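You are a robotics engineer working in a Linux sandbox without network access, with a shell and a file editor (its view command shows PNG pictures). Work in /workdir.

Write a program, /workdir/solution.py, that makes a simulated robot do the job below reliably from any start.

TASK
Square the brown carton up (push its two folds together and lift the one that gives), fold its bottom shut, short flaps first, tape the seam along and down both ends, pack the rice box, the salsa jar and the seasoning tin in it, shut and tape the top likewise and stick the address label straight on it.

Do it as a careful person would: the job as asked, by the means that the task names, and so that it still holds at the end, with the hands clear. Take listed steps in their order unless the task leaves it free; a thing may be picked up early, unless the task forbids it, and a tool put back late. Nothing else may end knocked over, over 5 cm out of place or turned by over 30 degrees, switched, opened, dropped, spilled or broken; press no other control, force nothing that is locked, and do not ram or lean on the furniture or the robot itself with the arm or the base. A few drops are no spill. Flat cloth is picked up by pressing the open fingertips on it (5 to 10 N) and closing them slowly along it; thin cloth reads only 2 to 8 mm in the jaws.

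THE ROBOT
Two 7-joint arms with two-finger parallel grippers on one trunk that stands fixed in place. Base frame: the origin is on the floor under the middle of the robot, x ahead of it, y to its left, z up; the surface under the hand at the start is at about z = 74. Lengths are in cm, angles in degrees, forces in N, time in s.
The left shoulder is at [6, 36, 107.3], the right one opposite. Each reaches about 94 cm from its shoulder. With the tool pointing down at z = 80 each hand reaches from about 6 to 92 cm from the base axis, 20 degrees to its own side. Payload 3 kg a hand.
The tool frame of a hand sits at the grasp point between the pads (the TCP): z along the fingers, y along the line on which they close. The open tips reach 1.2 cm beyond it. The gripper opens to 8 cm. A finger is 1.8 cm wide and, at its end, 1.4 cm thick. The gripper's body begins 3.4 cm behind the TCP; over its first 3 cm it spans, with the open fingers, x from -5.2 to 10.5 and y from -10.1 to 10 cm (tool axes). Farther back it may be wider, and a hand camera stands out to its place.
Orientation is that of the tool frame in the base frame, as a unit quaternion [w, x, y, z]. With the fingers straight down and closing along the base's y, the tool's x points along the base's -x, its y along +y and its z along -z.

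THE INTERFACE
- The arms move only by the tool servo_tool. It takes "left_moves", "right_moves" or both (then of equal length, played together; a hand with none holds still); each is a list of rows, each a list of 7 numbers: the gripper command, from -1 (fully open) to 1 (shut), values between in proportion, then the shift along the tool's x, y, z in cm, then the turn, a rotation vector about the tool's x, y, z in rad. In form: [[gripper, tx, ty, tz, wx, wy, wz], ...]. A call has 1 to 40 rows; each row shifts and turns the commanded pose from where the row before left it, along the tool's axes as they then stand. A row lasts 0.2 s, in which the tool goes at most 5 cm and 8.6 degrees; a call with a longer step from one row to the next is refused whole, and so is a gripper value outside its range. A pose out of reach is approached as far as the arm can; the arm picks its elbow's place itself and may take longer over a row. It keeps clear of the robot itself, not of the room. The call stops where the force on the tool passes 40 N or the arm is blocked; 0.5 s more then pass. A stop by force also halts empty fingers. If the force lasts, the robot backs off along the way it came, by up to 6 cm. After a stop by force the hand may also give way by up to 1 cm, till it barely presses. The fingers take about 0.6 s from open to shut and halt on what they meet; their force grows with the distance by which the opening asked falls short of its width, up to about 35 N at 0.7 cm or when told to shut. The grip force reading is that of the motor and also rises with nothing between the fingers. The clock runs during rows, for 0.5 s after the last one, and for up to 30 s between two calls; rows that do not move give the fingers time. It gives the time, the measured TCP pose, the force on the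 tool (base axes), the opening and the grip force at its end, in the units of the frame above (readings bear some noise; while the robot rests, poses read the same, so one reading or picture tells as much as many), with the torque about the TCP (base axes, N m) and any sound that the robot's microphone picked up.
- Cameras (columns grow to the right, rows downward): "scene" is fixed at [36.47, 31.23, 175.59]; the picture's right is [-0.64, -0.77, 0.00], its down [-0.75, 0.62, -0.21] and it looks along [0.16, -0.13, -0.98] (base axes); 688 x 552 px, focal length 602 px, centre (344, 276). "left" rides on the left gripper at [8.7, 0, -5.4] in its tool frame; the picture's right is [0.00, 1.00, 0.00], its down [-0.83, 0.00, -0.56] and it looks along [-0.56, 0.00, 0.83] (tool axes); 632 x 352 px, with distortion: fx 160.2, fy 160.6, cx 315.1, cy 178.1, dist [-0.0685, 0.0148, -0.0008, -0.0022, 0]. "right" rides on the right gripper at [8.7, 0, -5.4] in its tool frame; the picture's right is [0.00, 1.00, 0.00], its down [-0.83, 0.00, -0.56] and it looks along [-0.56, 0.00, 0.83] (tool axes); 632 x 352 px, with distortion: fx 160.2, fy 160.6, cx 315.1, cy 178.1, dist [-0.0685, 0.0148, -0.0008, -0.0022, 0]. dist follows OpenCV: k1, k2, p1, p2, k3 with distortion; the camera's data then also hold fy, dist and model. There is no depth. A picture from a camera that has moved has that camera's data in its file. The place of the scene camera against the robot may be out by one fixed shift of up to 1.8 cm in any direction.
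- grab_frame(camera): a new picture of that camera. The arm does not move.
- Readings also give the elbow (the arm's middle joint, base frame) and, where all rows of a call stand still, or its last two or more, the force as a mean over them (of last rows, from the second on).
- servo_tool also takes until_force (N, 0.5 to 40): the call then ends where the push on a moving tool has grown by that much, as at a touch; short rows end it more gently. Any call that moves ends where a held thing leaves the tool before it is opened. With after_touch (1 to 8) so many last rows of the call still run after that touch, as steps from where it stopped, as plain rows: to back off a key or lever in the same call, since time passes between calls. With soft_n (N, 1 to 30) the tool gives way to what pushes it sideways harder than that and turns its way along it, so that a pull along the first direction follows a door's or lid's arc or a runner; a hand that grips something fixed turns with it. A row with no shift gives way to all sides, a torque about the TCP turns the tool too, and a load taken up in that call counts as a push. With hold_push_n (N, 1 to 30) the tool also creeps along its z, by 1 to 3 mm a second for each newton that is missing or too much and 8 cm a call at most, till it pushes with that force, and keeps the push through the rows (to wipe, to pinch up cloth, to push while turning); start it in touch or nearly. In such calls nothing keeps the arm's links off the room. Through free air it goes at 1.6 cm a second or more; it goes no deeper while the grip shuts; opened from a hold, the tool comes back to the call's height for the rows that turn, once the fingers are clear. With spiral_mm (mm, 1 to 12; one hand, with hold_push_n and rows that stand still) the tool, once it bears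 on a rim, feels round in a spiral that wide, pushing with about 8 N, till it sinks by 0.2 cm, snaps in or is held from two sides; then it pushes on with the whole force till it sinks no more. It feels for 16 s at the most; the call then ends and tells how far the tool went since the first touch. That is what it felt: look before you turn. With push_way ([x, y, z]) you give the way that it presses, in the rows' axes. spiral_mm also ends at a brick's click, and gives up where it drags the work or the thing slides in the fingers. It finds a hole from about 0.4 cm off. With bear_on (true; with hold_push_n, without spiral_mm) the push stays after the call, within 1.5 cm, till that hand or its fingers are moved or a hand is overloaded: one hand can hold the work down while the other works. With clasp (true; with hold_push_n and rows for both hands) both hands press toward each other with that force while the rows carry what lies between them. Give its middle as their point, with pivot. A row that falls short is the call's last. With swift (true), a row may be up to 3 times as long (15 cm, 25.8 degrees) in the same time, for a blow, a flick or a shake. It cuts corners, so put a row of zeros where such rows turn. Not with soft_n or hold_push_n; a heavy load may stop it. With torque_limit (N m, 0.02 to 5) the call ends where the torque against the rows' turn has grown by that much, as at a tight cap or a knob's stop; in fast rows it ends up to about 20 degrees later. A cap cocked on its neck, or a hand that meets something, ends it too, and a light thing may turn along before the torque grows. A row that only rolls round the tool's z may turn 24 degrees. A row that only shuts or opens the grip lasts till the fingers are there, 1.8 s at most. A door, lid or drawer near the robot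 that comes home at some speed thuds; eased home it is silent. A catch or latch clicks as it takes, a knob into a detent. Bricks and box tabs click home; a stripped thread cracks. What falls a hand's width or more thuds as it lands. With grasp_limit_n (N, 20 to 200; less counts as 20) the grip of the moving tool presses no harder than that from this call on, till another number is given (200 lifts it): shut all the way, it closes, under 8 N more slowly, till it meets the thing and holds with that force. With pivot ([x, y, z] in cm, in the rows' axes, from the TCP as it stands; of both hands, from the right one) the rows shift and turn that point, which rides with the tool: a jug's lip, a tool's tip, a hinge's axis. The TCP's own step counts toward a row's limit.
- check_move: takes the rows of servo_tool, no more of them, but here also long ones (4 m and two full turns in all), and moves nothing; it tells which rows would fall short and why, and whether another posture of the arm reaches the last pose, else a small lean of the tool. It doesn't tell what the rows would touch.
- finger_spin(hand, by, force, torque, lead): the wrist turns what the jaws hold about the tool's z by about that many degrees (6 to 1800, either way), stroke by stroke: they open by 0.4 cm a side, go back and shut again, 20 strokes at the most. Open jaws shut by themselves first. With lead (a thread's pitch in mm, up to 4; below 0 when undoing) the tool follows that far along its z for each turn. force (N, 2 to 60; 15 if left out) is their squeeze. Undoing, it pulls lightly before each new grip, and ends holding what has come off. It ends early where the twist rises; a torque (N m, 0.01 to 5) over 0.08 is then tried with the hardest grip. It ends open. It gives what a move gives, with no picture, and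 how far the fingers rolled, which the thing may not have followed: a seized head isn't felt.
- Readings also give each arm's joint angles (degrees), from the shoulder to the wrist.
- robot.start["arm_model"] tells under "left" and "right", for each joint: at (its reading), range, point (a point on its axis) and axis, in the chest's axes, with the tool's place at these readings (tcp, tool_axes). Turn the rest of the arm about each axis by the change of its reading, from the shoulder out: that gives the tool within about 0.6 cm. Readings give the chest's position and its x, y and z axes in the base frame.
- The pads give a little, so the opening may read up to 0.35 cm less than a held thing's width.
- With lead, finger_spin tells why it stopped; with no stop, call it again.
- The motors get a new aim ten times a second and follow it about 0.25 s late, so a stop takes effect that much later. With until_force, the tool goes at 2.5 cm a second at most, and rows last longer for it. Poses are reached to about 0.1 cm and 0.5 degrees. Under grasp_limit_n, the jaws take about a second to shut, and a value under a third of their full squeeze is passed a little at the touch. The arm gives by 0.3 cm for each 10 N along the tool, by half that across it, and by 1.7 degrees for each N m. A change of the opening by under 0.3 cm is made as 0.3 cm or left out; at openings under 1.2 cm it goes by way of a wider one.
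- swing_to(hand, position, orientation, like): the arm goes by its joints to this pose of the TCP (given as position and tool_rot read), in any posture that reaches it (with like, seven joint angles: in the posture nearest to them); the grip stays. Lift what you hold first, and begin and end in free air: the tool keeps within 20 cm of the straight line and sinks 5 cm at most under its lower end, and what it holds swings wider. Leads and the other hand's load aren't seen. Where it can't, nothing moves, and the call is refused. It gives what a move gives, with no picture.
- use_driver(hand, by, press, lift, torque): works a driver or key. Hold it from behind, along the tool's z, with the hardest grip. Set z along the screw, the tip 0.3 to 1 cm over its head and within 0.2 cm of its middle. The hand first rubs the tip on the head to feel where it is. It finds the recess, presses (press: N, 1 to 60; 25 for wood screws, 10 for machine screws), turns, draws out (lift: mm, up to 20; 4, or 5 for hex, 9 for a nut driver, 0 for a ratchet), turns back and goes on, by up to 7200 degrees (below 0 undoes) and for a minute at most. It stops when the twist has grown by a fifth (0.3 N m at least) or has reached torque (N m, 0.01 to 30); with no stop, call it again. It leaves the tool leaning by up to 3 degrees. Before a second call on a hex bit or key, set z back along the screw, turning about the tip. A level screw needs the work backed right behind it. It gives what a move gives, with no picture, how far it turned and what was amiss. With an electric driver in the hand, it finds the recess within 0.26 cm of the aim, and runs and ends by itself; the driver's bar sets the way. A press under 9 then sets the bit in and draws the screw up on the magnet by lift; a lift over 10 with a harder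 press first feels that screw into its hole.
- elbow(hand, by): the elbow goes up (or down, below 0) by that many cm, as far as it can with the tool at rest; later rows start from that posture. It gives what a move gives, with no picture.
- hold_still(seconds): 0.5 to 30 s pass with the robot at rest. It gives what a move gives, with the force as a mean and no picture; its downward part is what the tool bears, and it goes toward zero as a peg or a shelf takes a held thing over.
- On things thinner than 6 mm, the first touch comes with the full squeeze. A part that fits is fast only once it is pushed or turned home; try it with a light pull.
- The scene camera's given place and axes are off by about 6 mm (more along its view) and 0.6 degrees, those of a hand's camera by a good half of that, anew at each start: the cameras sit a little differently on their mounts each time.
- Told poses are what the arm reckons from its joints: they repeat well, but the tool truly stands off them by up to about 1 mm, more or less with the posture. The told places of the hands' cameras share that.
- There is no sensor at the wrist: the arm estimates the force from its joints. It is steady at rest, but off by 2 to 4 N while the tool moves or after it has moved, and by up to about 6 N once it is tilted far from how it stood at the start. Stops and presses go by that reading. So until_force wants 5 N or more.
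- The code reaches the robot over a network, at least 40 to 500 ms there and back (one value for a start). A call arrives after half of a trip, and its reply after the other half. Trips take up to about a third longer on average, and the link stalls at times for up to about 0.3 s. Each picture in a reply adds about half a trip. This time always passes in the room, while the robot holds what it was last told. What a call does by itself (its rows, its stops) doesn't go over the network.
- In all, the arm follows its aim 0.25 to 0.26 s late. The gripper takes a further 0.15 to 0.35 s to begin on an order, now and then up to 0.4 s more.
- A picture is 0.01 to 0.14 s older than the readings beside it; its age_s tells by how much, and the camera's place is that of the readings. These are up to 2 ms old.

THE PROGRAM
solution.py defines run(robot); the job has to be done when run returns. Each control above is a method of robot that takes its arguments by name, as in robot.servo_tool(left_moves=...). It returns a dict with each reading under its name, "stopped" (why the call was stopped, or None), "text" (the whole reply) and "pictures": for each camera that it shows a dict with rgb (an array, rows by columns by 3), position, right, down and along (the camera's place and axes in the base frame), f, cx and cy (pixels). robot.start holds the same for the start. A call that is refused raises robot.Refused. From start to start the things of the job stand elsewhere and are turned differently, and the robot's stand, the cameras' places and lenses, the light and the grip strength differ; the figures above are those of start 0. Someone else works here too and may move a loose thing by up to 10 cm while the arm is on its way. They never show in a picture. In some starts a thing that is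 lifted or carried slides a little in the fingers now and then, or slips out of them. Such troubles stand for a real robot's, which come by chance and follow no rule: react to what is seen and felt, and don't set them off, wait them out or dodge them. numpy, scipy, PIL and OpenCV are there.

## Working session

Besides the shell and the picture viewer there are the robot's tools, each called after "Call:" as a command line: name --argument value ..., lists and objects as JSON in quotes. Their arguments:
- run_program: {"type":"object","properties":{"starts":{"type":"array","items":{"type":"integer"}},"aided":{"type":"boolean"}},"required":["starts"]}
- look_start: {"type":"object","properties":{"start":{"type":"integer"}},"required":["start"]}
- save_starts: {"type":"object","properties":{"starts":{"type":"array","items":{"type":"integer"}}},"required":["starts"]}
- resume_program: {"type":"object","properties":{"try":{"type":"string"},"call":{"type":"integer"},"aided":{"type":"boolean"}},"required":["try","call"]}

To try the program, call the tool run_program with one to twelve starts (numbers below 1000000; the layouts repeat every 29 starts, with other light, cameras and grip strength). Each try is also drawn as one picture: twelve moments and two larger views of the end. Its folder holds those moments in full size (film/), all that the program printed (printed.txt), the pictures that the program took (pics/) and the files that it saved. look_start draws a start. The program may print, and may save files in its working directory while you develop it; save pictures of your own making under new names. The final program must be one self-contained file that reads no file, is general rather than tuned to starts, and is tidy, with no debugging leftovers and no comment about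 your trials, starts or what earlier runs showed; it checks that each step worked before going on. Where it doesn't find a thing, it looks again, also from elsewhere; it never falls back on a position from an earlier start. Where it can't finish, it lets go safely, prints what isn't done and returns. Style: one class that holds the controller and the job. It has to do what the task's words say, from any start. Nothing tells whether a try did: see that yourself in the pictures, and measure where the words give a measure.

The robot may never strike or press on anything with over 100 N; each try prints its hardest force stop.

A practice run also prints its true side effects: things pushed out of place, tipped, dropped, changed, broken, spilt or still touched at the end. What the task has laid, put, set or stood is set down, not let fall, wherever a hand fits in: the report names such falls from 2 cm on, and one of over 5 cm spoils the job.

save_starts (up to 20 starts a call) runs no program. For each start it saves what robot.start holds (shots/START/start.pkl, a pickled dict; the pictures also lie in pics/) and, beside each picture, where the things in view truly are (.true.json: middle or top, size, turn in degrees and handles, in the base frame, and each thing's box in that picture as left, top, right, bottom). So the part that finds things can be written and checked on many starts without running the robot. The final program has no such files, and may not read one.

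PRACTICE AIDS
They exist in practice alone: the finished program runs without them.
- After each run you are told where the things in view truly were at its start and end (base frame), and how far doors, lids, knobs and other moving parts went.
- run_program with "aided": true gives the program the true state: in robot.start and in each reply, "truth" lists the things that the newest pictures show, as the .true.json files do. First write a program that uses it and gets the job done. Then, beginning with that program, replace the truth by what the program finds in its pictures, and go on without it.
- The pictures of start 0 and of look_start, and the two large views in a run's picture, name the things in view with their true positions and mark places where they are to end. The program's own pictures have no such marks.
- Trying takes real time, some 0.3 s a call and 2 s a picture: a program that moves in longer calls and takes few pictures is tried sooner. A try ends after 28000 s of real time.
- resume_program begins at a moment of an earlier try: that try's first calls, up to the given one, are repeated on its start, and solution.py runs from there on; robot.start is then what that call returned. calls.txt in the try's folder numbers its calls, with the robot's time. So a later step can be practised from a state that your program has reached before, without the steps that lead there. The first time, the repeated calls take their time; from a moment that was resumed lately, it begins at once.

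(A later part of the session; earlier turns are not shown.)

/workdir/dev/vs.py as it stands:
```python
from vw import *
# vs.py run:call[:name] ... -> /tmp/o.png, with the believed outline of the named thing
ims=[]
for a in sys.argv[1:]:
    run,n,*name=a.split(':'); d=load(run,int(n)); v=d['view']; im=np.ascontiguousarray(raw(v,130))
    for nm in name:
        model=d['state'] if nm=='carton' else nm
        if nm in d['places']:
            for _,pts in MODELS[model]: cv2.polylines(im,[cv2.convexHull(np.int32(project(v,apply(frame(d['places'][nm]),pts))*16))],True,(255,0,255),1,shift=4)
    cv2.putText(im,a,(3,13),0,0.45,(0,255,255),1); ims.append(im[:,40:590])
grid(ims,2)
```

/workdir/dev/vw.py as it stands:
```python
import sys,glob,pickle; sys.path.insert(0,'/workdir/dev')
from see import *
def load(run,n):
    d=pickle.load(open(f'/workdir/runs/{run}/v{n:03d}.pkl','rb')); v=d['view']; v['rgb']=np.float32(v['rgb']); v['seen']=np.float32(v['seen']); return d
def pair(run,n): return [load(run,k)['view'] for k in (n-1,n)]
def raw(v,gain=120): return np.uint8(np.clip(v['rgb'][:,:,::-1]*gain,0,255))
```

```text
truly, at the end (base frame, cm): brown carton middle [53.3, 19.7, 79.2], turned 12.0 degrees; address label middle [55.2, 15.8, 84.5], turned -77.0 degrees; brown carton front top flap middle [54.2, 15.7, 84.3], turned to 90.1 degrees (shut 90.0, open 0.0); brown carton back top flap middle [56.5, 7.8, 84.3], turned to 89.8 degrees (shut 90.0, open 0.0); brown carton left top flap middle [47.9, 10.3, 83.9], turned to 89.8 degrees (shut 90.0, open 0.0); brown carton right top flap middle [62.8, 13.2, 83.9], turned to 89.8 degrees (shut 90.0, open 0.0); brown carton back wall middle [57.3, 3.8, 79.2], turned to 92.3 degrees (shut 90.0, open 0.0); brown carton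 left wall middle [43.9, 9.3, 79.2], turned to 87.7 degrees (shut 90.0, open 0.0); brown carton right wall middle [66.8, 14.2, 79.2], turned to 87.7 degrees (shut 90.0, open 0.0); red tape gun middle [68.3, -21.2, 76.9], turned 0.0 degrees
truly, parts that move: brown carton back bottom flap turns from 90 (shut) to 0 (open) degrees: 0 at the start, 0 to 90.3 on the way, 90 at the end; brown carton back wall turns from 90 (shut) to 0 (open) degrees: 178 at the start, 45 to 178 on the way, 92.3 at the end; brown carton left top flap turns from 90 (shut) to 0 (open) degrees: 0 at the start, -82.7 to 92 on the way, 89.8 at the end; brown carton front bottom flap turns from 90 (shut) to 0 (open) degrees: 0 at the start, 0 to 90.3 on the way, 90 at the end; brown carton front top flap turns from 90 (shut) to 0 (open) degrees: 0 at the start, -42.5 to 90.2 on the way, 90.1 at the end; brown carton left bottom flap turns from 90 (shut) to 0 (open) degrees: 0 at the start, -0.2 to 162.2 on the way, 89.7 at the end; brown carton left wall turns from 90 (shut) to 0 (open) degrees: 2 at the start, 2 to 135 on the way, 87.7 at the end; brown carton back top flap turns from 90 (shut) to 0 (open) degrees: 0 at the start, -42.3 to 90.3 on the way, 89.8 at the end
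all done

start 36: the program ran to its end; ended at 955 s after 494 calls; force stops 0; side effects: none; picture: runs/086_start36/film.png
truly, at the start (base frame, cm): rice box middle [68.1, 54.5, 77.6], turned 81.0 degrees; brown carton inside top [62.0, 19.0, 82.3], turned -90.0 degrees; salsa jar middle [56.0, -14.8, 77.5], turned -90.0 degrees; seasoning tin middle [56.6, 44.3, 77.7], turned -105.0 degrees; address label middle [77.0, 48.0, 81.5], turned -90.0 degrees; brown carton back bottom flap middle [57.4, 3.0, 75.1], turned to 0.0 degrees (shut 90.0, open 0.0); brown carton back wall middle [66.5, 3.0, 75.1], turned to 178.0 degrees (shut 90.0, open 0.0); brown carton front bottom flap middle [57.4, 19.0, 74.2], turned to 0.0 degrees (shut 90.0, open 0.0); red tape gun middle [70.4, -23.1, 76.9], turned 10.0 degrees; brown carton back top flap middle [75.6, 3.0, 75.1], turned to 0.0 degrees (shut 90.0, open 0.0); brown carton left bottom flap middle [57.8, 22.5, 74.8], turned to 0.0 degrees (shut 90.0, open 0.0); brown carton left wall middle [66.5, 22.5, 74.8], turned to 2.0 degrees (shut 90.0, open 0.0)
truly, at the end (base frame, cm): brown carton middle [61.1, 21.7, 79.2], turned 3.0 degrees; address label middle [62.4, 17.6, 84.5], turned -88.0 degrees; brown carton front top flap middle [61.3, 17.6, 84.3], turned to 90.1 degrees (shut 90.0, open 0.0); brown carton left top flap middle [54.2, 13.3, 83.9], turned to 89.8 degrees (shut 90.0, open 0.0); brown carton back top flap middle [62.3, 9.4, 84.3], turned to 89.9 degrees (shut 90.0, open 0.0); brown carton right top flap middle [69.4, 13.8, 83.9], turned to 89.8 degrees (shut 90.0, open 0.0); brown carton back wall middle [62.5, 5.4, 79.2], turned to 92.3 degrees (shut 90.0, open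 0.0); brown carton left wall middle [50.1, 12.9, 79.2], turned to 87.7 degrees (shut 90.0, open 0.0); brown carton right wall middle [73.5, 14.1, 79.2], turned to 87.7 degrees (shut 90.0, open 0.0); red tape gun middle [70.4, -23.1, 76.9], turned 10.0 degrees; label feeder middle [79.6, 48.0, 77.7], turned -90.0 degrees
truly, parts that move: brown carton back bottom flap turns from 90 (shut) to 0 (open) degrees: 0 at the start, 0 to 90.3 on the way, 90 at the end; brown carton back wall turns from 90 (shut) to 0 (open) degrees: 178 at the start, 45 to 178 on the way, 92.3 at the end; brown carton front bottom flap turns from 90 (shut) to 0 (open) degrees: 0 at the start, 0 to 90.3 on the way, 90 at the end; brown carton back top flap turns from 90 (shut) to 0 (open) degrees: 0 at the start, -41.8 to 90.3 on the way, 89.9 at the end; brown carton left bottom flap turns from 90 (shut) to 0 (open) degrees: 0 at the start, 0 to 162.5 on the way, 89.7 at the end; brown carton left wall turns from 90 (shut) to 0 (open) degrees: 2 at the start, 2 to 135 on the way, 87.7 at the end; brown carton left top flap turns from 90 (shut) to 0 (open) degrees: 0 at the start, -83.7 to 92.4 on the way, 89.8 at the end; brown carton front top flap turns from 90 (shut) to 0 (open) degrees: 0 at the start, -42.8 to 90.3 on the way, 90.1 at the end
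all done
6@159:check the right hand fell short | 6@159:the right hand fell short

start 37: the program ran to its end; ended at 961 s after 525 calls; force stops 0; side effects: none; picture: runs/086_start37/film.png
truly, at the start (base frame, cm): rice box middle [41.4, 48.6, 77.6], turned 5.0 degrees; brown carton inside top [37.9, 20.3, 82.3], turned -90.0 degrees; salsa jar middle [33.6, -11.2, 77.5], turned -99.0 degrees; seasoning tin middle [45.8, 39.8, 77.7], turned -180.0 degrees; address label middle [56.9, 45.0, 81.5], turned -72.0 degrees; brown carton back top flap middle [51.6, 4.4, 75.1], turned to 0.0 degrees (shut 90.0, open 0.0); brown carton back wall middle [42.4, 4.3, 75.1], turned to 178.0 degrees (shut 90.0, open 0.0); brown carton back bottom flap middle [33.3, 4.3, 75.1], turned to 0.0 degrees (shut 90.0, open 0.0); brown carton front top flap middle [51.4, 20.4, 74.2], turned to 0.0 degrees (shut 90.0, open 0.0); red tape gun middle [52.3, -13.8, 76.9], turned 8.0 degrees; brown carton left top flap middle [51.0, 23.9, 74.8], turned to 0.0 degrees (shut 90.0, open 0.0); brown carton left wall middle [42.3, 23.8, 74.8], turned to 2.0 degrees (shut 90.0, open 0.0); brown carton front bottom flap middle [33.2, 20.2, 74.2], turned to 0.0 degrees (shut 90.0, open 0.0); brown carton left bottom flap middle [33.5, 23.8, 74.8], turned to 0.0 degrees (shut 90.0, open 0.0); label feeder middle [59.4, 45.8, 77.7], turned -72.0 degrees; leaflet middle [80.6, 9.5, 87.3], turned -88.0 degrees
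truly, at the end (base frame, cm): brown carton middle [46.6, 23.6, 79.2], turned 18.0 degrees; address label middle [48.6, 19.5, 84.5], turned -71.0 degrees; brown carton front top flap middle [47.9, 19.8, 84.3], turned to 90.0 degrees (shut 90.0, open 0.0); brown carton back top flap middle [51.0, 12.2, 84.3], turned to 89.9 degrees (shut 90.0, open 0.0); brown carton left top flap middle [42.2, 13.7, 83.9], turned to 89.8 degrees (shut 90.0, open 0.0); brown carton back wall middle [52.3, 8.3, 79.2], turned to 92.3 degrees (shut 90.0, open 0.0); brown carton right top flap middle [56.7, 18.2, 83.9], turned to 89.8 degrees (shut 90.0, open 0.0); red tape gun middle [52.0, -13.7, 76.9], turned 8.0 degrees; brown carton left wall middle [38.4, 12.3, 79.2], turned to 87.7 degrees (shut 90.0, open 0.0); label feeder middle [59.4, 45.8, 77.7], turned -72.0 degrees; brown carton right wall middle [60.6, 19.6, 79.2], turned to 87.7 degrees (shut 90.0, open 0.0); leaflet middle [80.6, 9.5, 87.3], turned -88.0 degrees
truly, parts that move: brown carton back top flap turns from 90 (shut) to 0 (open) degrees: 0 at the start, -41.9 to 90.2 on the way, 89.9 at the end; brown carton back wall turns from 90 (shut) to 0 (open) degrees: 178 at the start, 45 to 178 on the way, 92.3 at the end; brown carton back bottom flap turns from 90 (shut) to 0 (open) degrees: 0 at the start, 0 to 90.3 on the way, 90 at the end; brown carton front top flap turns from 90 (shut) to 0 (open) degrees: 0 at the start, -42.9 to 90.2 on the way, 90 at the end; brown carton left top flap turns from 90 (shut) to 0 (open) degrees: 0 at the start, -83.6 to 98.6 on the way, 89.8 at the end; brown carton left wall turns from 90 (shut) to 0 (open) degrees: 2 at the start, 2 to 135 on the way, 87.7 at the end;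 brown carton front bottom flap turns from 90 (shut) to 0 (open) degrees: 0 at the start, 0 to 90.3 on the way, 90 at the end; brown carton left bottom flap turns from 90 (shut) to 0 (open) degrees: 0 at the start, 0 to 162.7 on the way, 89.7 at the end
all done

start 39: the program ran to its end; ended at 1158 s after 604 calls; force stops 0; side effects: none; picture: runs/086_start39/film.png
truly, at the start (base frame, cm): rice box middle [52.1, 49.4, 77.6], turned 105.0 degrees; brown carton inside top [39.8, 28.6, 82.3], turned -97.0 degrees; salsa jar middle [34.5, -4.3, 77.5], turned -113.0 degrees; seasoning tin middle [42.8, 56.9, 77.7], turned 124.0 degrees; address label middle [57.2, 57.5, 81.5], turned -61.0 degrees; brown carton left bottom flap middle [36.0, 32.6, 74.8], turned to 0.0 degrees (shut 90.0, open 0.0); brown carton back top flap middle [51.4, 11.1, 75.1], turned to 0.0 degrees (shut 90.0, open 0.0); brown carton back wall middle [42.4, 12.2, 75.1], turned to 178.0 degrees (shut 90.0, open 0.0); brown carton left wall middle [44.7, 31.6, 74.8], turned to 2.0 degrees (shut 90.0, open 0.0); brown carton front bottom flap middle [35.2, 29.1, 74.2], turned to 0.0 degrees (shut 90.0, open 0.0); brown carton back bottom flap middle [33.3, 13.3, 75.1], turned to 0.0 degrees (shut 90.0, open 0.0); brown carton left top flap middle [53.3, 30.5, 74.8], turned to 0.0 degrees (shut 90.0, open 0.0); brown carton front top flap middle [53.3, 27.0, 74.2], turned to 0.0 degrees (shut 90.0, open 0.0); label feeder middle [59.5, 58.7, 77.7], turned -61.0 degrees; red tape gun middle [57.5, -10.6, 76.9], turned -9.0 degrees
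truly, at the end (base frame, cm): brown carton middle [44.3, 25.1, 79.2], turned 23.0 degrees; address label middle [44.6, 26.6, 80.5], turned 13.0 degrees; brown carton front top flap middle [45.9, 21.3, 84.3], turned to 90.1 degrees (shut 90.0, open 0.0); brown carton back top flap middle [49.6, 14.0, 84.3], turned to 90.0 degrees (shut 90.0, open 0.0); brown carton left top flap middle [40.6, 14.8, 83.9], turned to 89.8 degrees (shut 90.0, open 0.0); brown carton right top flap middle [54.8, 20.5, 83.9], turned to 89.8 degrees (shut 90.0, open 0.0); brown carton back wall middle [51.2, 10.2, 79.2], turned to 92.2 degrees (shut 90.0, open 0.0); red tape gun middle [57.6, -10.7, 76.9], turned -8.0 degrees; brown carton left wall middle [37.0, 13.1, 79.2], turned to 87.8 degrees (shut 90.0, open 0.0); brown carton right wall middle [58.5, 22.2, 79.2], turned to 87.8 degrees (shut 90.0, open 0.0); label feeder middle [59.5, 58.7, 77.7], turned -61.0 degrees
truly, parts that move: brown carton left bottom flap turns from 90 (shut) to 0 (open) degrees: 0 at the start, 0 to 161.3 on the way, 89.7 at the end; brown carton back top flap turns from 90 (shut) to 0 (open) degrees: 0 at the start, -42.5 to 90.3 on the way, 90 at the end; brown carton back wall turns from 90 (shut) to 0 (open) degrees: 178 at the start, 45 to 178 on the way, 92.2 at the end; brown carton left wall turns from 90 (shut) to 0 (open) degrees: 2 at the start, 2 to 135 on the way, 87.8 at the end; brown carton front bottom flap turns from 90 (shut) to 0 (open) degrees: 0 at the start, 0 to 90.3 on the way, 90 at the end; brown carton back bottom flap turns from 90 (shut) to 0 (open) degrees: 0 at the start, 0 to 90.3 on the way, 90 at the end; brown carton left top flap turns from 90 (shut) to 0 (open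) degrees: 0 at the start, -83.6 to 92.8 on the way, 89.8 at the end; brown carton front top flap turns from 90 (shut) to 0 (open) degrees: 0 at the start, -43.2 to 90.3 on the way, 90.1 at the end
FAILED 15 lay the label on it it does not look done
6@185:check the right hand fell short | 6@185:the right hand fell short | 15@420:it is out of reach | 15@426:notdone | 15@464:notdone | 15@499:notdone | 15@534:notdone | 15@569:notdone

start 40: the program ran to its end; ended at 880 s after 514 calls; force stops 0; side effects: none; picture: runs/086_start40/film.png
truly, at the start (base frame, cm): brown carton middle [51.5, 19.0, 74.2], turned -90.0 degrees; rice box middle [44.7, 52.2, 77.6], turned 108.0 degrees; brown carton inside top [47.0, 19.0, 82.3], turned -90.0 degrees; salsa jar middle [41.0, -14.8, 77.5], turned -90.0 degrees; seasoning tin middle [37.6, 40.3, 77.7], turned 142.0 degrees; address label middle [62.0, 48.0, 81.5], turned -90.0 degrees; brown carton back wall middle [51.5, 3.0, 75.1], turned to 178.0 degrees (shut 90.0, open 0.0); brown carton back bottom flap middle [42.4, 3.0, 75.1], turned to 0.0 degrees (shut 90.0, open 0.0); brown carton back top flap middle [60.6, 3.0, 75.1], turned to 0.0 degrees (shut 90.0, open 0.0); brown carton front bottom flap middle [42.4, 19.0, 74.2], turned to 0.0 degrees (shut 90.0, open 0.0); brown carton left wall middle [51.5, 22.5, 74.8], turned to 2.0 degrees (shut 90.0, open 0.0); brown carton left bottom flap middle [42.8, 22.5, 74.8], turned to 0.0 degrees (shut 90.0, open 0.0); brown carton front top flap middle [60.6, 19.0, 74.2], turned to 0.0 degrees (shut 90.0, open 0.0); brown carton left top flap middle [60.2, 22.5, 74.8], turned to 0.0 degrees (shut 90.0, open 0.0); label feeder middle [64.6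, 48.0, 77.7], turned -90.0 degrees; red tape gun middle [55.4, -23.1, 76.9], turned 10.0 degrees
truly, at the end (base frame, cm): brown carton middle [54.1, 20.3, 79.2], turned 9.0 degrees; address label middle [55.9, 16.3, 84.5], turned -81.0 degrees; brown carton front top flap middle [54.8, 16.3, 84.3], turned to 90.0 degrees (shut 90.0, open 0.0); brown carton back top flap middle [56.8, 8.2, 84.3], turned to 89.7 degrees (shut 90.0, open 0.0); brown carton left top flap middle [48.2, 11.2, 83.9], turned to 89.7 degrees (shut 90.0, open 0.0); brown carton right top flap middle [63.3, 13.3, 83.9], turned to 89.7 degrees (shut 90.0, open 0.0); brown carton back wall middle [57.4, 4.2, 79.2], turned to 92.3 degrees (shut 90.0, open 0.0); red tape gun middle [55.3, -22.9, 76.9], turned 10.0 degrees; brown carton left wall middle [44.3, 10.3, 79.2], turned to 87.7 degrees (shut 90.0, open 0.0); label feeder middle [64.6, 48.0, 77.7], turned -90.0 degrees
truly, parts that move: brown carton back wall turns from 90 (shut) to 0 (open) degrees: 178 at the start, 45 to 178 on the way, 92.3 at the end; brown carton back bottom flap turns from 90 (shut) to 0 (open) degrees: 0 at the start, 0 to 90.3 on the way, 90 at the end; brown carton back top flap turns from 90 (shut) to 0 (open) degrees: 0 at the start, -42.4 to 90.1 on the way, 89.7 at the end; brown carton front bottom flap turns from 90 (shut) to 0 (open) degrees: 0 at the start, 0 to 90.3 on the way, 90 at the end; brown carton left wall turns from 90 (shut) to 0 (open) degrees: 2 at the start, 2 to 135 on the way, 87.7 at the end; brown carton left bottom flap turns from 90 (shut) to 0 (open) degrees: 0 at the start, 0 to 162.3 on the way, 89.7 at the end; brown carton front top flap turns from 90 (shut) to 0 (open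) degrees: 0 at the start, -42.5 to 90.1 on the way, 90 at the end; brown carton left top flap turns from 90 (shut) to 0 (open) degrees: 0 at the start, -83.1 to 92.3 on the way, 89.7 at the end
all done
13@321:stopped (right hand): the held thing left the tool; the comm | 13@333:notdone

start 42: the program ran to its end; ended at 864 s after 497 calls; force stops 0; side effects: none; picture: runs/086_start42/film.png
truly, at the start (base frame, cm): rice box middle [56.8, 45.2, 77.6], turned 117.0 degrees; brown carton inside top [55.4, 22.4, 82.3], turned -77.0 degrees; salsa jar middle [44.3, -15.1, 77.5], turned -62.0 degrees; seasoning tin middle [44.1, 10.1, 77.7], turned -101.0 degrees; address label middle [70.9, 49.4, 81.5], turned -112.0 degrees; brown carton back bottom flap middle [54.3, 5.8, 75.1], turned to 0.0 degrees (shut 90.0, open 0.0); brown carton back wall middle [63.3, 7.8, 75.1], turned to 178.0 degrees (shut 90.0, open 0.0); red tape gun middle [64.8, -18.1, 76.9], turned 1.0 degrees; brown carton back top flap middle [72.2, 9.8, 75.1], turned to 0.0 degrees (shut 90.0, open 0.0); brown carton left bottom flap middle [50.4, 24.9, 74.8], turned to 0.0 degrees (shut 90.0, open 0.0); brown carton front bottom flap middle [50.8, 21.4, 74.2], turned to 0.0 degrees (shut 90.0, open 0.0); brown carton left wall middle [58.9, 26.8, 74.8], turned to 2.0 degrees (shut 90.0, open 0.0)
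truly, at the end (base frame, cm): brown carton middle [54.0, 19.8, 79.2], turned 9.0 degrees; address label middle [55.3, 15.9, 84.5], turned -81.0 degrees; brown carton front top flap middle [54.6, 15.8, 84.3], turned to 90.0 degrees (shut 90.0, open 0.0); brown carton back top flap middle [56.5, 7.8, 84.3], turned to 89.7 degrees (shut 90.0, open 0.0); brown carton left top flap middle [48.0, 10.8, 83.9], turned to 89.7 degrees (shut 90.0, open 0.0); brown carton back wall middle [57.1, 3.8, 79.2], turned to 92.3 degrees (shut 90.0, open 0.0); brown carton right top flap middle [63.1, 12.8, 83.9], turned to 89.7 degrees (shut 90.0, open 0.0); red tape gun middle [64.7, -18.3, 76.9], turned 1.0 degrees; brown carton left wall middle [44.0, 10.0, 79.2], turned to 87.7 degrees (shut 90.0, open 0.0); brown carton right wall middle [67.1, 13.6, 79.2], turned to 87.7 degrees (shut 90.0, open 0.0); label feeder middle [73.3, 48.4, 77.7], turned -112.0 degrees
truly, parts that move: brown carton back bottom flap turns from 90 (shut) to 0 (open) degrees: 0 at the start, 0 to 90.3 on the way, 90 at the end; brown carton back wall turns from 90 (shut) to 0 (open) degrees: 178 at the start, 45.5 to 178 on the way, 92.3 at the end; brown carton back top flap turns from 90 (shut) to 0 (open) degrees: 0 at the start, -42.4 to 90 on the way, 89.7 at the end; brown carton left bottom flap turns from 90 (shut) to 0 (open) degrees: 0 at the start, 0 to 161.9 on the way, 89.7 at the end; brown carton front bottom flap turns from 90 (shut) to 0 (open) degrees: 0 at the start, 0 to 90.3 on the way, 90 at the end; brown carton left wall turns from 90 (shut) to 0 (open) degrees: 2 at the start, 2 to 134.5 on the way, 87.7 at the end; brown carton left top flap turns from 90 (shut) to 0 (open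) degrees: 0 at the start, -82.7 to 93 on the way, 89.7 at the end; brown carton front top flap turns from 90 (shut) to 0 (open) degrees: 0 at the start, -42.4 to 90 on the way, 90 at the end
all done

start 52: the program ran to its end; ended at 897 s after 535 calls; force stops 0; side effects: none; picture: runs/086_start52/film.png
truly, at the start (base frame, cm): rice box middle [68.8, 39.2, 77.6], turned 45.0 degrees; brown carton inside top [56.3, 19.9, 82.3], turned -93.0 degrees; salsa jar middle [59.4, -12.9, 77.5], turned -101.0 degrees; seasoning tin middle [55.4, 38.4, 77.7], turned -75.0 degrees; address label middle [82.0, 38.7, 81.5], turned -78.0 degrees; brown carton back wall middle [59.8, 3.7, 75.1], turned to 178.0 degrees (shut 90.0, open 0.0); brown carton back top flap middle [68.9, 3.2, 75.1], turned to 0.0 degrees (shut 90.0, open 0.0); brown carton back bottom flap middle [50.7, 4.2, 75.1], turned to 0.0 degrees (shut 90.0, open 0.0); brown carton left bottom flap middle [52.2, 23.7, 74.8], turned to 0.0 degrees (shut 90.0, open 0.0); brown carton front bottom flap middle [51.6, 20.2, 74.2], turned to 0.0 degrees (shut 90.0, open 0.0); brown carton front top flap middle [69.8, 19.2, 74.2], turned to 0.0 degrees (shut 90.0, open 0.0); red tape gun middle [67.5, -26.3, 76.9], turned 12.0 degrees; brown carton left wall middle [60.9, 23.2, 74.8], turned to 2.0 degrees (shut 90.0, open 0.0); brown carton left top flap middle [69.6, 22.7, 74.8], turned to 0.0 degrees (shut 90.0, open 0.0); leaflet middle [99.2, 7.1, 87.3], turned -100.0 degrees
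truly, at the end (base frame, cm): brown carton middle [58.5, 15.5, 79.2], turned 5.0 degrees; address label middle [59.3, 11.1, 84.5], turned -85.0 degrees; brown carton front top flap middle [58.8, 11.4, 84.3], turned to 90.1 degrees (shut 90.0, open 0.0); brown carton back top flap middle [60.1, 3.3, 84.3], turned to 89.9 degrees (shut 90.0, open 0.0); brown carton left top flap middle [51.9, 6.9, 83.9], turned to 89.8 degrees (shut 90.0, open 0.0); brown carton back wall middle [60.4, -0.8, 79.2], turned to 92.3 degrees (shut 90.0, open 0.0); brown carton right top flap middle [67.1, 7.8, 83.9], turned to 89.8 degrees (shut 90.0, open 0.0); brown carton left wall middle [47.8, 6.4, 79.2], turned to 87.7 degrees (shut 90.0, open 0.0); red tape gun middle [67.4, -26.3, 76.9], turned 12.0 degrees
truly, parts that move: brown carton back wall turns from 90 (shut) to 0 (open) degrees: 178 at the start, 45 to 178 on the way, 92.3 at the end; brown carton back top flap turns from 90 (shut) to 0 (open) degrees: 0 at the start, -43 to 90.3 on the way, 89.9 at the end; brown carton back bottom flap turns from 90 (shut) to 0 (open) degrees: 0 at the start, 0 to 90.3 on the way, 90 at the end; brown carton left bottom flap turns from 90 (shut) to 0 (open) degrees: 0 at the start, 0 to 162.8 on the way, 89.7 at the end; brown carton front bottom flap turns from 90 (shut) to 0 (open) degrees: 0 at the start, 0 to 90.3 on the way, 90 at the end; brown carton front top flap turns from 90 (shut) to 0 (open) degrees: 0 at the start, -43.4 to 90.3 on the way, 90.1 at the end; brown carton left wall turns from 90 (shut) to 0 (open) degrees: 2 at the start, 2 to 135 on the way, 87.7 at the end; brown carton left top flap turns from 90 (shut) to 0 (open) degrees: 0 at the start, -83.6 to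 92 on the way, 89.8 at the end
all done

start 53: the program ran to its end; ended at 987 s after 564 calls; force stops 0; side effects: none; picture: runs/086_start53/film.png
truly, at the start (base frame, cm): rice box middle [38.1, 49.1, 77.6], turned 136.0 degrees; brown carton inside top [39.9, 23.8, 82.3], turned -96.0 degrees; salsa jar middle [37.1, -7.0, 77.5], turned -84.0 degrees; seasoning tin middle [40.8, 39.8, 77.7], turned 17.0 degrees; address label middle [47.2, 51.2, 81.5], turned -52.0 degrees; brown carton back top flap middle [51.6, 6.4, 75.1], turned to 0.0 degrees (shut 90.0, open 0.0); brown carton back wall middle [42.5, 7.4, 75.1], turned to 178.0 degrees (shut 90.0, open 0.0); label feeder middle [49.2, 52.8, 77.7], turned -52.0 degrees; brown carton back bottom flap middle [33.4, 8.4, 75.1], turned to 0.0 degrees (shut 90.0, open 0.0); red tape gun middle [58.4, -13.2, 76.9], turned 30.0 degrees; brown carton front top flap middle [53.4, 22.2, 74.2], turned to 0.0 degrees (shut 90.0, open 0.0); brown carton left top flap middle [53.4, 25.8, 74.8], turned to 0.0 degrees (shut 90.0, open 0.0); brown carton left wall middle [44.7, 26.8, 74.8], turned to 2.0 degrees (shut 90.0, open 0.0); brown carton front bottom flap middle [35.2, 24.3, 74.2], turned to 0.0 degrees (shut 90.0, open 0.0); brown carton left bottom flap middle [36.0, 27.7, 74.8], turned to 0.0 degrees (shut 90.0, open 0.0); leaflet middle [76.3, 25.4, 87.3], turned -76.0 degrees
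truly, at the end (base frame, cm): brown carton middle [46.9, 23.7, 79.2], turned 19.0 degrees; address label middle [48.7, 19.5, 84.5], turned -70.0 degrees; brown carton front top flap middle [48.2, 19.8, 84.3], turned to 90.1 degrees (shut 90.0, open 0.0); brown carton back top flap middle [51.4, 12.3, 84.3], turned to 89.9 degrees (shut 90.0, open 0.0); brown carton left top flap middle [42.6, 13.7, 83.9], turned to 89.8 degrees (shut 90.0, open 0.0); brown carton right top flap middle [57.1, 18.4, 83.9], turned to 89.8 degrees (shut 90.0, open 0.0); brown carton back wall middle [52.8, 8.4, 79.2], turned to 92.1 degrees (shut 90.0, open 0.0); red tape gun middle [58.4, -13.1, 76.9], turned 31.0 degrees; brown carton left wall middle [38.8, 12.2, 79.2], turned to 87.9 degrees (shut 90.0, open 0.0); label feeder middle [49.2, 52.8, 77.7], turned -52.0 degrees; leaflet middle [76.3, 25.3, 87.3], turned -76.0 degrees
truly, parts that move: brown carton back top flap turns from 90 (shut) to 0 (open) degrees: 0 at the start, -41.7 to 90.3 on the way, 89.9 at the end; brown carton back wall turns from 90 (shut) to 0 (open) degrees: 178 at the start, 45 to 178 on the way, 92.1 at the end; brown carton back bottom flap turns from 90 (shut) to 0 (open) degrees: 0 at the start, 0 to 90.3 on the way, 90 at the end; brown carton front top flap turns from 90 (shut) to 0 (open) degrees: 0 at the start, -43.3 to 90.2 on the way, 90.1 at the end; brown carton left top flap turns from 90 (shut) to 0 (open) degrees: 0 at the start, -82.8 to 91.6 on the way, 89.8 at the end; brown carton left wall turns from 90 (shut) to 0 (open) degrees: 2 at the start, 2 to 135 on the way, 87.9 at the end; brown carton front bottom flap turns from 90 (shut) to 0 (open) degrees: 0 at the start, 0 to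 90.3 on the way, 90 at the end; brown carton left bottom flap turns from 90 (shut) to 0 (open) degrees: 0 at the start, 0 to 161.5 on the way, 89.7 at the end
all done

start 55: the program ran to its end; ended at 1151 s after 617 calls; force stops 0; side effects: none; picture: runs/086_start55/film.png
truly, at the start (base frame, cm): rice box middle [48.1, 52.9, 77.6], turned -84.0 degrees; brown carton inside top [57.9, 25.5, 82.3], turned -96.0 degrees; salsa jar middle [39.7, -4.8, 77.5], turned 30.0 degrees; seasoning tin middle [42.3, 31.7, 77.7], turned -136.0 degrees; address label middle [59.8, 47.1, 81.5], turned -98.0 degrees; label feeder middle [62.3, 46.7, 77.7], turned -98.0 degrees; brown carton back bottom flap middle [51.5, 10.1, 75.1], turned to 0.0 degrees (shut 90.0, open 0.0); brown carton left bottom flap middle [54.1, 29.5, 74.8], turned to 0.0 degrees (shut 90.0, open 0.0); brown carton back wall middle [60.6, 9.1, 75.1], turned to 178.0 degrees (shut 90.0, open 0.0); brown carton front bottom flap middle [53.3, 26.0, 74.2], turned to 0.0 degrees (shut 90.0, open 0.0); brown carton left wall middle [62.8, 28.5, 74.8], turned to 2.0 degrees (shut 90.0, open 0.0); brown carton back top flap middle [69.6, 8.1, 75.1], turned to 0.0 degrees (shut 90.0, open 0.0)
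truly, at the end (base frame, cm): brown carton middle [54.8, 15.5, 79.2], turned 14.0 degrees; address label middle [56.3, 11.7, 84.5], turned -75.0 degrees; brown carton front top flap middle [55.8, 11.6, 84.3], turned to 90.0 degrees (shut 90.0, open 0.0); brown carton back top flap middle [58.4, 3.7, 84.3], turned to 89.6 degrees (shut 90.0, open 0.0); brown carton left top flap middle [49.7, 6.0, 83.9], turned to 89.7 degrees (shut 90.0, open 0.0); brown carton right top flap middle [64.5, 9.3, 83.9], turned to 89.7 degrees (shut 90.0, open 0.0); brown carton back wall middle [59.3, -0.2, 79.2], turned to 92.3 degrees (shut 90.0, open 0.0); red tape gun middle [64.4, -20.8, 76.9], turned 2.0 degrees; brown carton left wall middle [45.8, 4.8, 79.2], turned to 87.7 degrees (shut 90.0, open 0.0); label feeder middle [62.3, 46.7, 77.7], turned -98.0 degrees
truly, parts that move: brown carton back bottom flap turns from 90 (shut) to 0 (open) degrees: 0 at the start, 0 to 90.3 on the way, 90 at the end; brown carton left bottom flap turns from 90 (shut) to 0 (open) degrees: 0 at the start, 0 to 162.5 on the way, 89.7 at the end; brown carton back wall turns from 90 (shut) to 0 (open) degrees: 178 at the start, 45 to 178 on the way, 92.3 at the end; brown carton front bottom flap turns from 90 (shut) to 0 (open) degrees: 0 at the start, 0 to 90.3 on the way, 90 at the end; brown carton left wall turns from 90 (shut) to 0 (open) degrees: 2 at the start, 2 to 135 on the way, 87.7 at the end; brown carton back top flap turns from 90 (shut) to 0 (open) degrees: 0 at the start, -42.2 to 90 on the way, 89.6 at the end; brown carton left top flap turns from 90 (shut) to 0 (open) degrees: 0 at the start, -82.5 to 94 on the way, 89.7 at the end; brown carton front top flap turns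 from 90 (shut) to 0 (open) degrees: 0 at the start, -42.5 to 90 on the way, 90 at the end
all done
13@434:notdone
```

```bash
cd /workdir; dev/lg 086_start39 15 | head -24; echo; grep -B4 -A3 "40 N" runs/086_start35/log.txt | sed 's/  */ /g' | cut -c1-170; grep -h "STEP" runs/086_start35/log.txt | tr '\n' ' ' | sed 's/STEP//g; s/[a-z]* *\[/[/g' | cut -c1-700; echo; dev/lg 086_start36 6 7 | head -14
```

```text
[404 t744] STEP 15 lay the label on it
[404 t744] chose ['left', 45, 1] 1s
[408 t752] swing left [-148. 48. 128. 152. -83. 39. -25.] off 2.0
[411 t755] mv l [49.7 53.1 86.4] F[-0.5 -3.2 -2.5] w4.58
[412 t755] see label [57.2 57.5 29.1] 0.49 moved [0.1 0.3 0.] err [0.0, -0.02] 0.1
[413 t757] mv l [52.8 54.9 82.9] F[-1.2 -2.9 -1.] w4.58
[414 t759] mv l [52.7 54.8 83.] F[-2.8 -4.9 -0.7] w1.4
[416 t762] mv l [53.7 55.4 84.] F[5.1 -0.3 4.5] w0.06
[420 t770] TROUBLE RuntimeError('it is out of reach') ['stick_label', 'enter_alone', 'enter']
 l [57.3 57.4 112.1] F[-1.5 -1.5 -1.1] q[-131 39 112 137 -84 35 -26.] | r [36.3 -42.1 114.9] F[-0.6 -0.9 1.2] q[-22 -47 8 147 6 79 -18.] gap 61.8 4 5
[426 t775] see top taped [47.3 17.4 23.4] 0.71 moved [-0.1 0. 0.] [44.1, 25.0, 79.2] yaw 23.0 tilt 90 baB90 baT90 baW92 frB90 frT90 leB90 leT90 leW88 riB90 riT90 riW88
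[426 t775] stuck label [48.6 24.5 20.7] 0.20 ([40.2, 32.4, 106.2], 14.0, 88, [99.6, 112.8]) [45.7, 21.3, 84.3]
[426 t775] NOT DONE
[431 t783] swing right [25. -53. -26. 147. -21. 84. 11.] off 1.0
[436 t792] swing left [-38. -81. 65. 155. 56. 48. -79.] off 4.0
[439 t795] mv l [44.9 20.8 112.] F[0.3 -3.5 -0.9] w0.03
[440 t797] mv l [44.9 20.8 96.2] F[-0.6 -3.8 0.5] w0.03
[441 t804] mv l [42.2 19.6 87.5] F[-3.4 -4.4 8.4] w0.04
[442 t806] mv l [42.2 19.6 87.4] F[-0.7 -2. -1.9] w1.44
[444 t812] mv l [38.1 17.9 104.] F[-1. -1.7 -1.9] w1.44
[445 t812] stuck label [42.4 25.3 41.3] 0.09 ([44.4, 26.6, 80.5], 13.0, 75, [74.0, 87.1]) [45.7, 21.3, 84.3]
[446 t814] mv l [38.1 17.9 104.] F[-1. -1.9 -1.9] w0.0
[447 t816] mv l [44.9 20.8 96.1] F[-1.9 -3.6 -1.] w0.0
[448 t823] mv l [42.2 19.6 87.] F[-0.8 -3.8 -0.8] w0.0

[39 t82] mv l [63.8 30.8 77.3] F[-1.6 2.3 -0.8] w8.0 r [57.5 1.7 77.3] F[-0.1 0.6 -1.6] w7.77
[41 t82] see flat [61.5 16.4 80.2] 0.68 moved [0.9 0.1 2.3] [52.8, 17.9, 74.2] yaw -11.0 tilt 0 baW178 leW2
[42 t85] mv l [63.7 30.9 75.3] F[-0.3 1.2 0. ] w8.0 r [57.5 1.7 75.3] F[-0.2 0.2 0.8] w7.77
[43 t87] mv l [63.5 30. 75.4] F[ 4.3 12.3 -1.7] w8.0 r [57.6 2.6 75.3] F[-6. -9.4 4.1] w7.81
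[44 t91] >> stopped in row 18 (right hand): the force on the tool passed its limit at 40 N (the readings are from after th
[45 t98] mv l [69.6 13.1 75.4] F[ 6.7 3.2 -0.7] w8.0 r [42.2 7.1 75.2] F[-7.6 0.1 0.6] w7.83
[46 t100] mv l [70.6 13.2 75.3] F[-1.6 1.6 -0.6] w8.0 r [41.4 6.8 75.3] F[ 0.7 1.2 -1. ] w7.77
[47 t102] mv l [70.6 13.2 87.4] F[-1.8 1.8 0.9] w8.0 r [41.4 6.8 87.4] F[-1.8 0.6 -0.5] w7.77
[0 t0]  0 find the [13 t11]  1 square the carton [71 t161]  2 stand it on its [86 t199]  3 fold its [102 t234]  4 tape its [186 t381]  5 put the tape gun [186 t381]  6 turn it on its [207 t429]  7 turn it [223 t469]  8 spread its top [238 t500]  9 pack the [270 t552]  10 pack the [300 t597]  11 pack the [329 t643]  12 fold its [346 t684]  13 tape its [425 t828]  14 put the tape gun [425 t828]  15 lay the label on [455 t883]  16 press the label down 

[144 t312] STEP 6 turn it on its side
[144 t312] chose [(0.13227015133081063), ([62., 14., 0.]), (2,)] 3s
[148 t325] swing left [-40. 4. 27. 130. 80. 98. 26.] off 0.0
[151 t332] mv l [55.1 25.1 88.5] F[-3. 2.2 0.2] w8.0 r [55.5 -2. 88.7] F[3.2 0.7 -0.1] w8.0
[152 t334] mv l [55.1 22.9 88.5] F[-2.6 3.8 -0.9] w8.0 r [55.5 0.2 88.7] F[2.7 -1.1 0.] w8.0
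[153 t337] mv l [55.2 21.2 88.6] F[-2.1 13.9 1.5] w8.0 r [55.5 2. 88.7] F[0.7 -10.6 3.7] w8.0
[154 t339] mv l [55.3 21.1 90.1] F[-0.6 13.6 -2.4] w8.0 r [55.6 2. 90.] F[0.6 -10.2 0.] w8.0
[155 t345] mv l [63.6 23.6 92.7] F[-1.3 10.6 1.2] w8.0 r [64. 4.4 92.6] F[1.1 -8.2 1.9] w8.0
[156 t347] mv l [63.7 23.5 91.6] F[-1.3 11.8 7.5] w7.96 r [64. 4.3 91.5] F[1.7 -11.9 8.] w8.0
[157 t349] mv l [63.5 27. 91.3] F[-2.8 2.4 0.3] w8.0 r [63.8 0.9 91.2] F[2.9 0.3 1.] w8.0
[158 t351] mv l [63.5 28.6 99.4] F[-2. 1.1 0.8] w8.0 r [63.8 -0.5 99.3] F[2.7 0.3 1.4] w8.0
[159 t354] CHECK ERROR RuntimeError('the right hand fell short')
[159 t354] TROUBLE RuntimeError('the right hand fell short') ['check', 'became', 'inspect', 'inspect', 'look', 'enter', 'rise', 'move', 'move']
 l [63.3 28.5 112.1] F[-2.3 3.1 0.7] q[13 19 -31 112 86 108 119.] | r [64 -0.6 110.1] F[1.5 -0.7 1.5] q[-13 24 33 109 92 68 119.] gap 26.7 34 37
```

```bash
cd /workdir; dev/lg 086_start55 13 14 | grep -v 'rip' | grep -v 'swing' | head -60
```

```text
[354 t699] STEP 13 tape its top
[354 t699] chose [0, ([56.8, 7.2, 14.1]), None] 0s
[354 t699] chose ['right', ([-1. , 0. , -0.3, -4. , -1.7, 2.6]), 2.2, 4.6] 0s
[359 t708] mv r [60.3 -22.5 86.6] F[-1.3 -1.8 0.5] w4.54
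[360 t708] see gun [64.2 -20.6 2.5] 0.78 moved [0. 0.1 0.] err [-0.16, 0.02] 0.5
[361 t709] mv r [60.3 -22.4 81.6] F[-2. -1.4 0.3] w4.54
[362 t709] see gun [64.1 -20.4 2.7] 0.45 moved [-0.1 0.2 0.2] err [-0.28, 0.24] 0.7
[363 t713] mv r [60.3 -22.4 76.5] F[-0.6 -0.2 -0.2] w4.54
[364 t715] mv r [60.3 -22.4 76.5] F[-1.3 -1. 1.3] w2.21
[365 t716] mv r [60.2 -22.5 78.5] F[-0.8 -0.6 -4.5] w2.21
[375 t737] mv l [49. 5.3 92.9] F[2. 1.9 -0.6] w7.97 r [68.9 11. 110.8] F[2.5 -1.6 -1.4] w2.21
[376 t739] mv l [49. 5.3 87.2] F[4.3 2.1 7.5] w7.94
[377 t741] mv l [49. 5.2 86.] F[1.7 0.1 12.2] w7.84
[378 t743] mv r [70.8 11.5 98.9] F[3.3 -0.6 -1.6] w2.21
[384 t750] felt 1.2 [-0.4, -0.8, 0.5, 3.1, 4.9, 4.0] 4.0 w 2.21
[385 t753] mv r [69.1 11. 102.3] F[7.6 0.4 -1.8] w2.27
[386 t756] mv r [67.7 10.7 104.9] F[4.3 0.6 -1.5] w2.21
[390 t761] felt 0.8 [0.8, 1.4, 1.1] 7.6 w 2.21
[391 t764] mv r [58.2 8.2 104.] F[4.1 -0.4 5.4] w2.18
[392 t768] mv l [51.9 23. 96.2] F[0.7 -0.7 -1.6] w7.97
[393 t774] mv r [37.8 3. 98.8] F[0.9 -2. 5.2] w2.21
[394 t777] mv l [63.5 9.4 89.6] F[0.6 -1. -0.6] w7.97
[395 t779] mv l [63.5 9.4 88.1] F[-2.1 0.4 12.5] w7.87
[396 t782] mv r [33.6 2. 98.8] F[2.8 -0.1 5.7] w2.21
[397 t787] mv r [27.6 0.4 92.] F[2.8 -0.6 -0.8] w2.21
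[404 t795] felt 1.4 [1.2, 1.0, 1.5, 1.9, 3.4, 5.9] 6.7 w 2.24
[405 t798] mv r [28.9 0.8 88.7] F[-2. -2.2 -0.1] w2.3
[406 t802] >> heard: snap 
[406 t802] mv r [31.1 1.3 97.1] F[2.6 -0.4 -1.7] w2.21
[407 t805] mv l [60.6 21. 102.2] F[0.7 -1.5 -1.3] w7.97 r [49.5 -2.3 115.5] F[1.6 -1.2 -1.5] w2.21
[411 t813] mv r [60.3 -22.7 79.] F[-1.6 -1.8 -4.8] w2.18
[412 t816] mv r [60.3 -22.6 76.5] F[-0.3 -0.8 -2.4] w2.21
[414 t819] mv r [60.3 -22.6 76.7] F[-1.3 -0.8 -1.] w4.61
[421 t826] see top taped [56.8 7.2 13.5] 0.89 moved [0. 0. -0.5] [55.0, 15.4, 79.2] yaw 13.0 tilt 90 baB90 baT90 baW92 frB90 frT90 leB90 leT90 leW88 riB90 riT90 riW88
[421 t826] merits top taped=0.89 top folded=0.84
[421 t826] tape? [-10.5 10.6] True
[426 t835] mv l [41.6 3.5 93.5] F[-1.1 0.6 0.2] w7.97
[427 t835] tape? [-11.8 9.4] True
[433 t845] mv l [70.2 13.3 93.5] F[-1.1 -0.5 0.] w7.97
[434 t845] tape? [11.8 9.4] False
[434 t845] NOT DONE
[434 t845] chose [0, ([56.8, 7.2, 13.5]), None] 0s
[434 t845] chose ['right', ([-1. , 0. , -0.3, -4. , -1.7, 2.6]), 2.2, 4.6] 0s
[440 t858] mv r [60.4 -22.7 86.6] F[-0.4 -1.6 0.] w4.61
[441 t858] see gun [64.4 -20.8 2.1] 0.77 moved [0.2 0.1 -0.3] err [-0.1, 0.11] 0.1
[442 t860] mv r [60.5 -22.6 81.5] F[-0.2 -0.5 0.] w4.61
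[443 t860] see gun [64.4 -20.6 2.1] 0.46 moved [0. 0.1 -0.] err [-0.1, 0.26] 0.1
[444 t863] mv r [60.5 -22.6 76.4] F[-0.9 -1.1 0.8] w4.61
[445 t866] mv r [60.5 -22.6 76.4] F[-0.9 -1.8 1.] w2.21
[446 t867] mv r [60.4 -22.5 78.5] F[-0.4 -1.3 -5.7] w2.21
[453 t881] mv l [49. 5.3 92.9] F[2. 2.2 -1.7] w7.97 r [68.9 10.9 110.7] F[2.7 -1.1 -1.8] w2.21
[454 t883] mv l [49. 5.3 86.9] F[1.3 0.9 -1.2] w7.97
[455 t885] mv l [49. 5.4 86.] F[1.4 2.1 10.7] w7.97
[456 t887] mv r [70.9 11.4 98.9] F[3. -0.6 -2.2] w2.21
[461 t893] felt 1.0 [0.4, 0.1, 1.1, 2.8, 5.5] 5.5 w 2.21
[462 t896] mv r [69.4 10.9 102.3] F[7.2 -0.4 -2.] w2.24
[463 t899] mv r [67.9 10.6 104.9] F[3.2 -0.3 -1.9] w2.21
[468 t905] felt 1.0 [1.0, 1.2, 1.5, 5.2] 9.2 w 2.21
[469 t908] mv r [58.4 8.3 103.9] F[3.7 0.6 8.4] w2.21
[470 t912] mv l [52. 23. 96.2] F[0.5 -1.8 -1.6] w7.97
```

```bash
cd /workdir; ls runs/086_start55/v4[2-9]* runs/086_start55/v5[0-2]* | tr '\n' ' '; dev/lg 086_start55 13 14 | grep 'tape?\|rip\|felt' | head -40; dev/py dev/vs.py 086_start55:427 086_start55:434 086_start55:$(grep 'tape? \[11.8' runs/086_start55/log.txt | tail -1 | sed 's/^\[\([0-9]*\) .*/\1/')  086_start39:426
```

```text
runs/086_start55/v420.pkl runs/086_start55/v421.pkl runs/086_start55/v427.pkl runs/086_start55/v434.pkl runs/086_start55/v441.pkl runs/086_start55/v443.pkl runs/086_start55/v498.pkl runs/086_start55/v499.pkl runs/086_start55/v505.pkl runs/086_start55/v513.pkl runs/086_start55/v521.pkl [384 t750] >> heard: rip 
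[384 t750] felt 1.2 [-0.4, -0.8, 0.5, 3.1, 4.9, 4.0] 4.0 w 2.21
[385 t753] >> heard: rip 
[390 t761] >> heard: rip 
[390 t761] felt 0.8 [0.8, 1.4, 1.1] 7.6 w 2.21
[391 t764] >> heard: rip, rip 
[393 t774] >> heard: rip, rip, rip 
[396 t782] >> heard: rip 
[402 t793] >> heard: rip 
[404 t795] felt 1.4 [1.2, 1.0, 1.5, 1.9, 3.4, 5.9] 6.7 w 2.24
[405 t798] >> heard: rip, snap, rip 
[410 t811] holding gun True 2.21 grip 23.0
[421 t826] tape? [-10.5 10.6] True
[427 t835] tape? [-11.8 9.4] True
[434 t845] tape? [11.8 9.4] False
[461 t893] >> heard: rip 
[461 t893] felt 1.0 [0.4, 0.1, 1.1, 2.8, 5.5] 5.5 w 2.21
[462 t896] >> heard: rip 
[468 t905] >> heard: rip 
[468 t905] felt 1.0 [1.0, 1.2, 1.5, 5.2] 9.2 w 2.21
[469 t908] >> heard: rip, rip 
[471 t918] >> heard: rip, rip, rip 
[474 t925] >> heard: rip 
[480 t937] >> heard: rip 
[482 t939] >> heard: rip 
[482 t939] felt 1.4 [0.3, 1.6, -0.3, 3.0, 5.6, 6.0] 6.6 w 2.24
[483 t942] >> heard: rip, snap, rip 
[488 t955] holding gun True 2.21 grip 23.0
[499 t970] tape? [-10.5 10.6] True
[505 t978] tape? [-11.8 9.4] True
[513 t989] tape? [11.8 9.4] True
```

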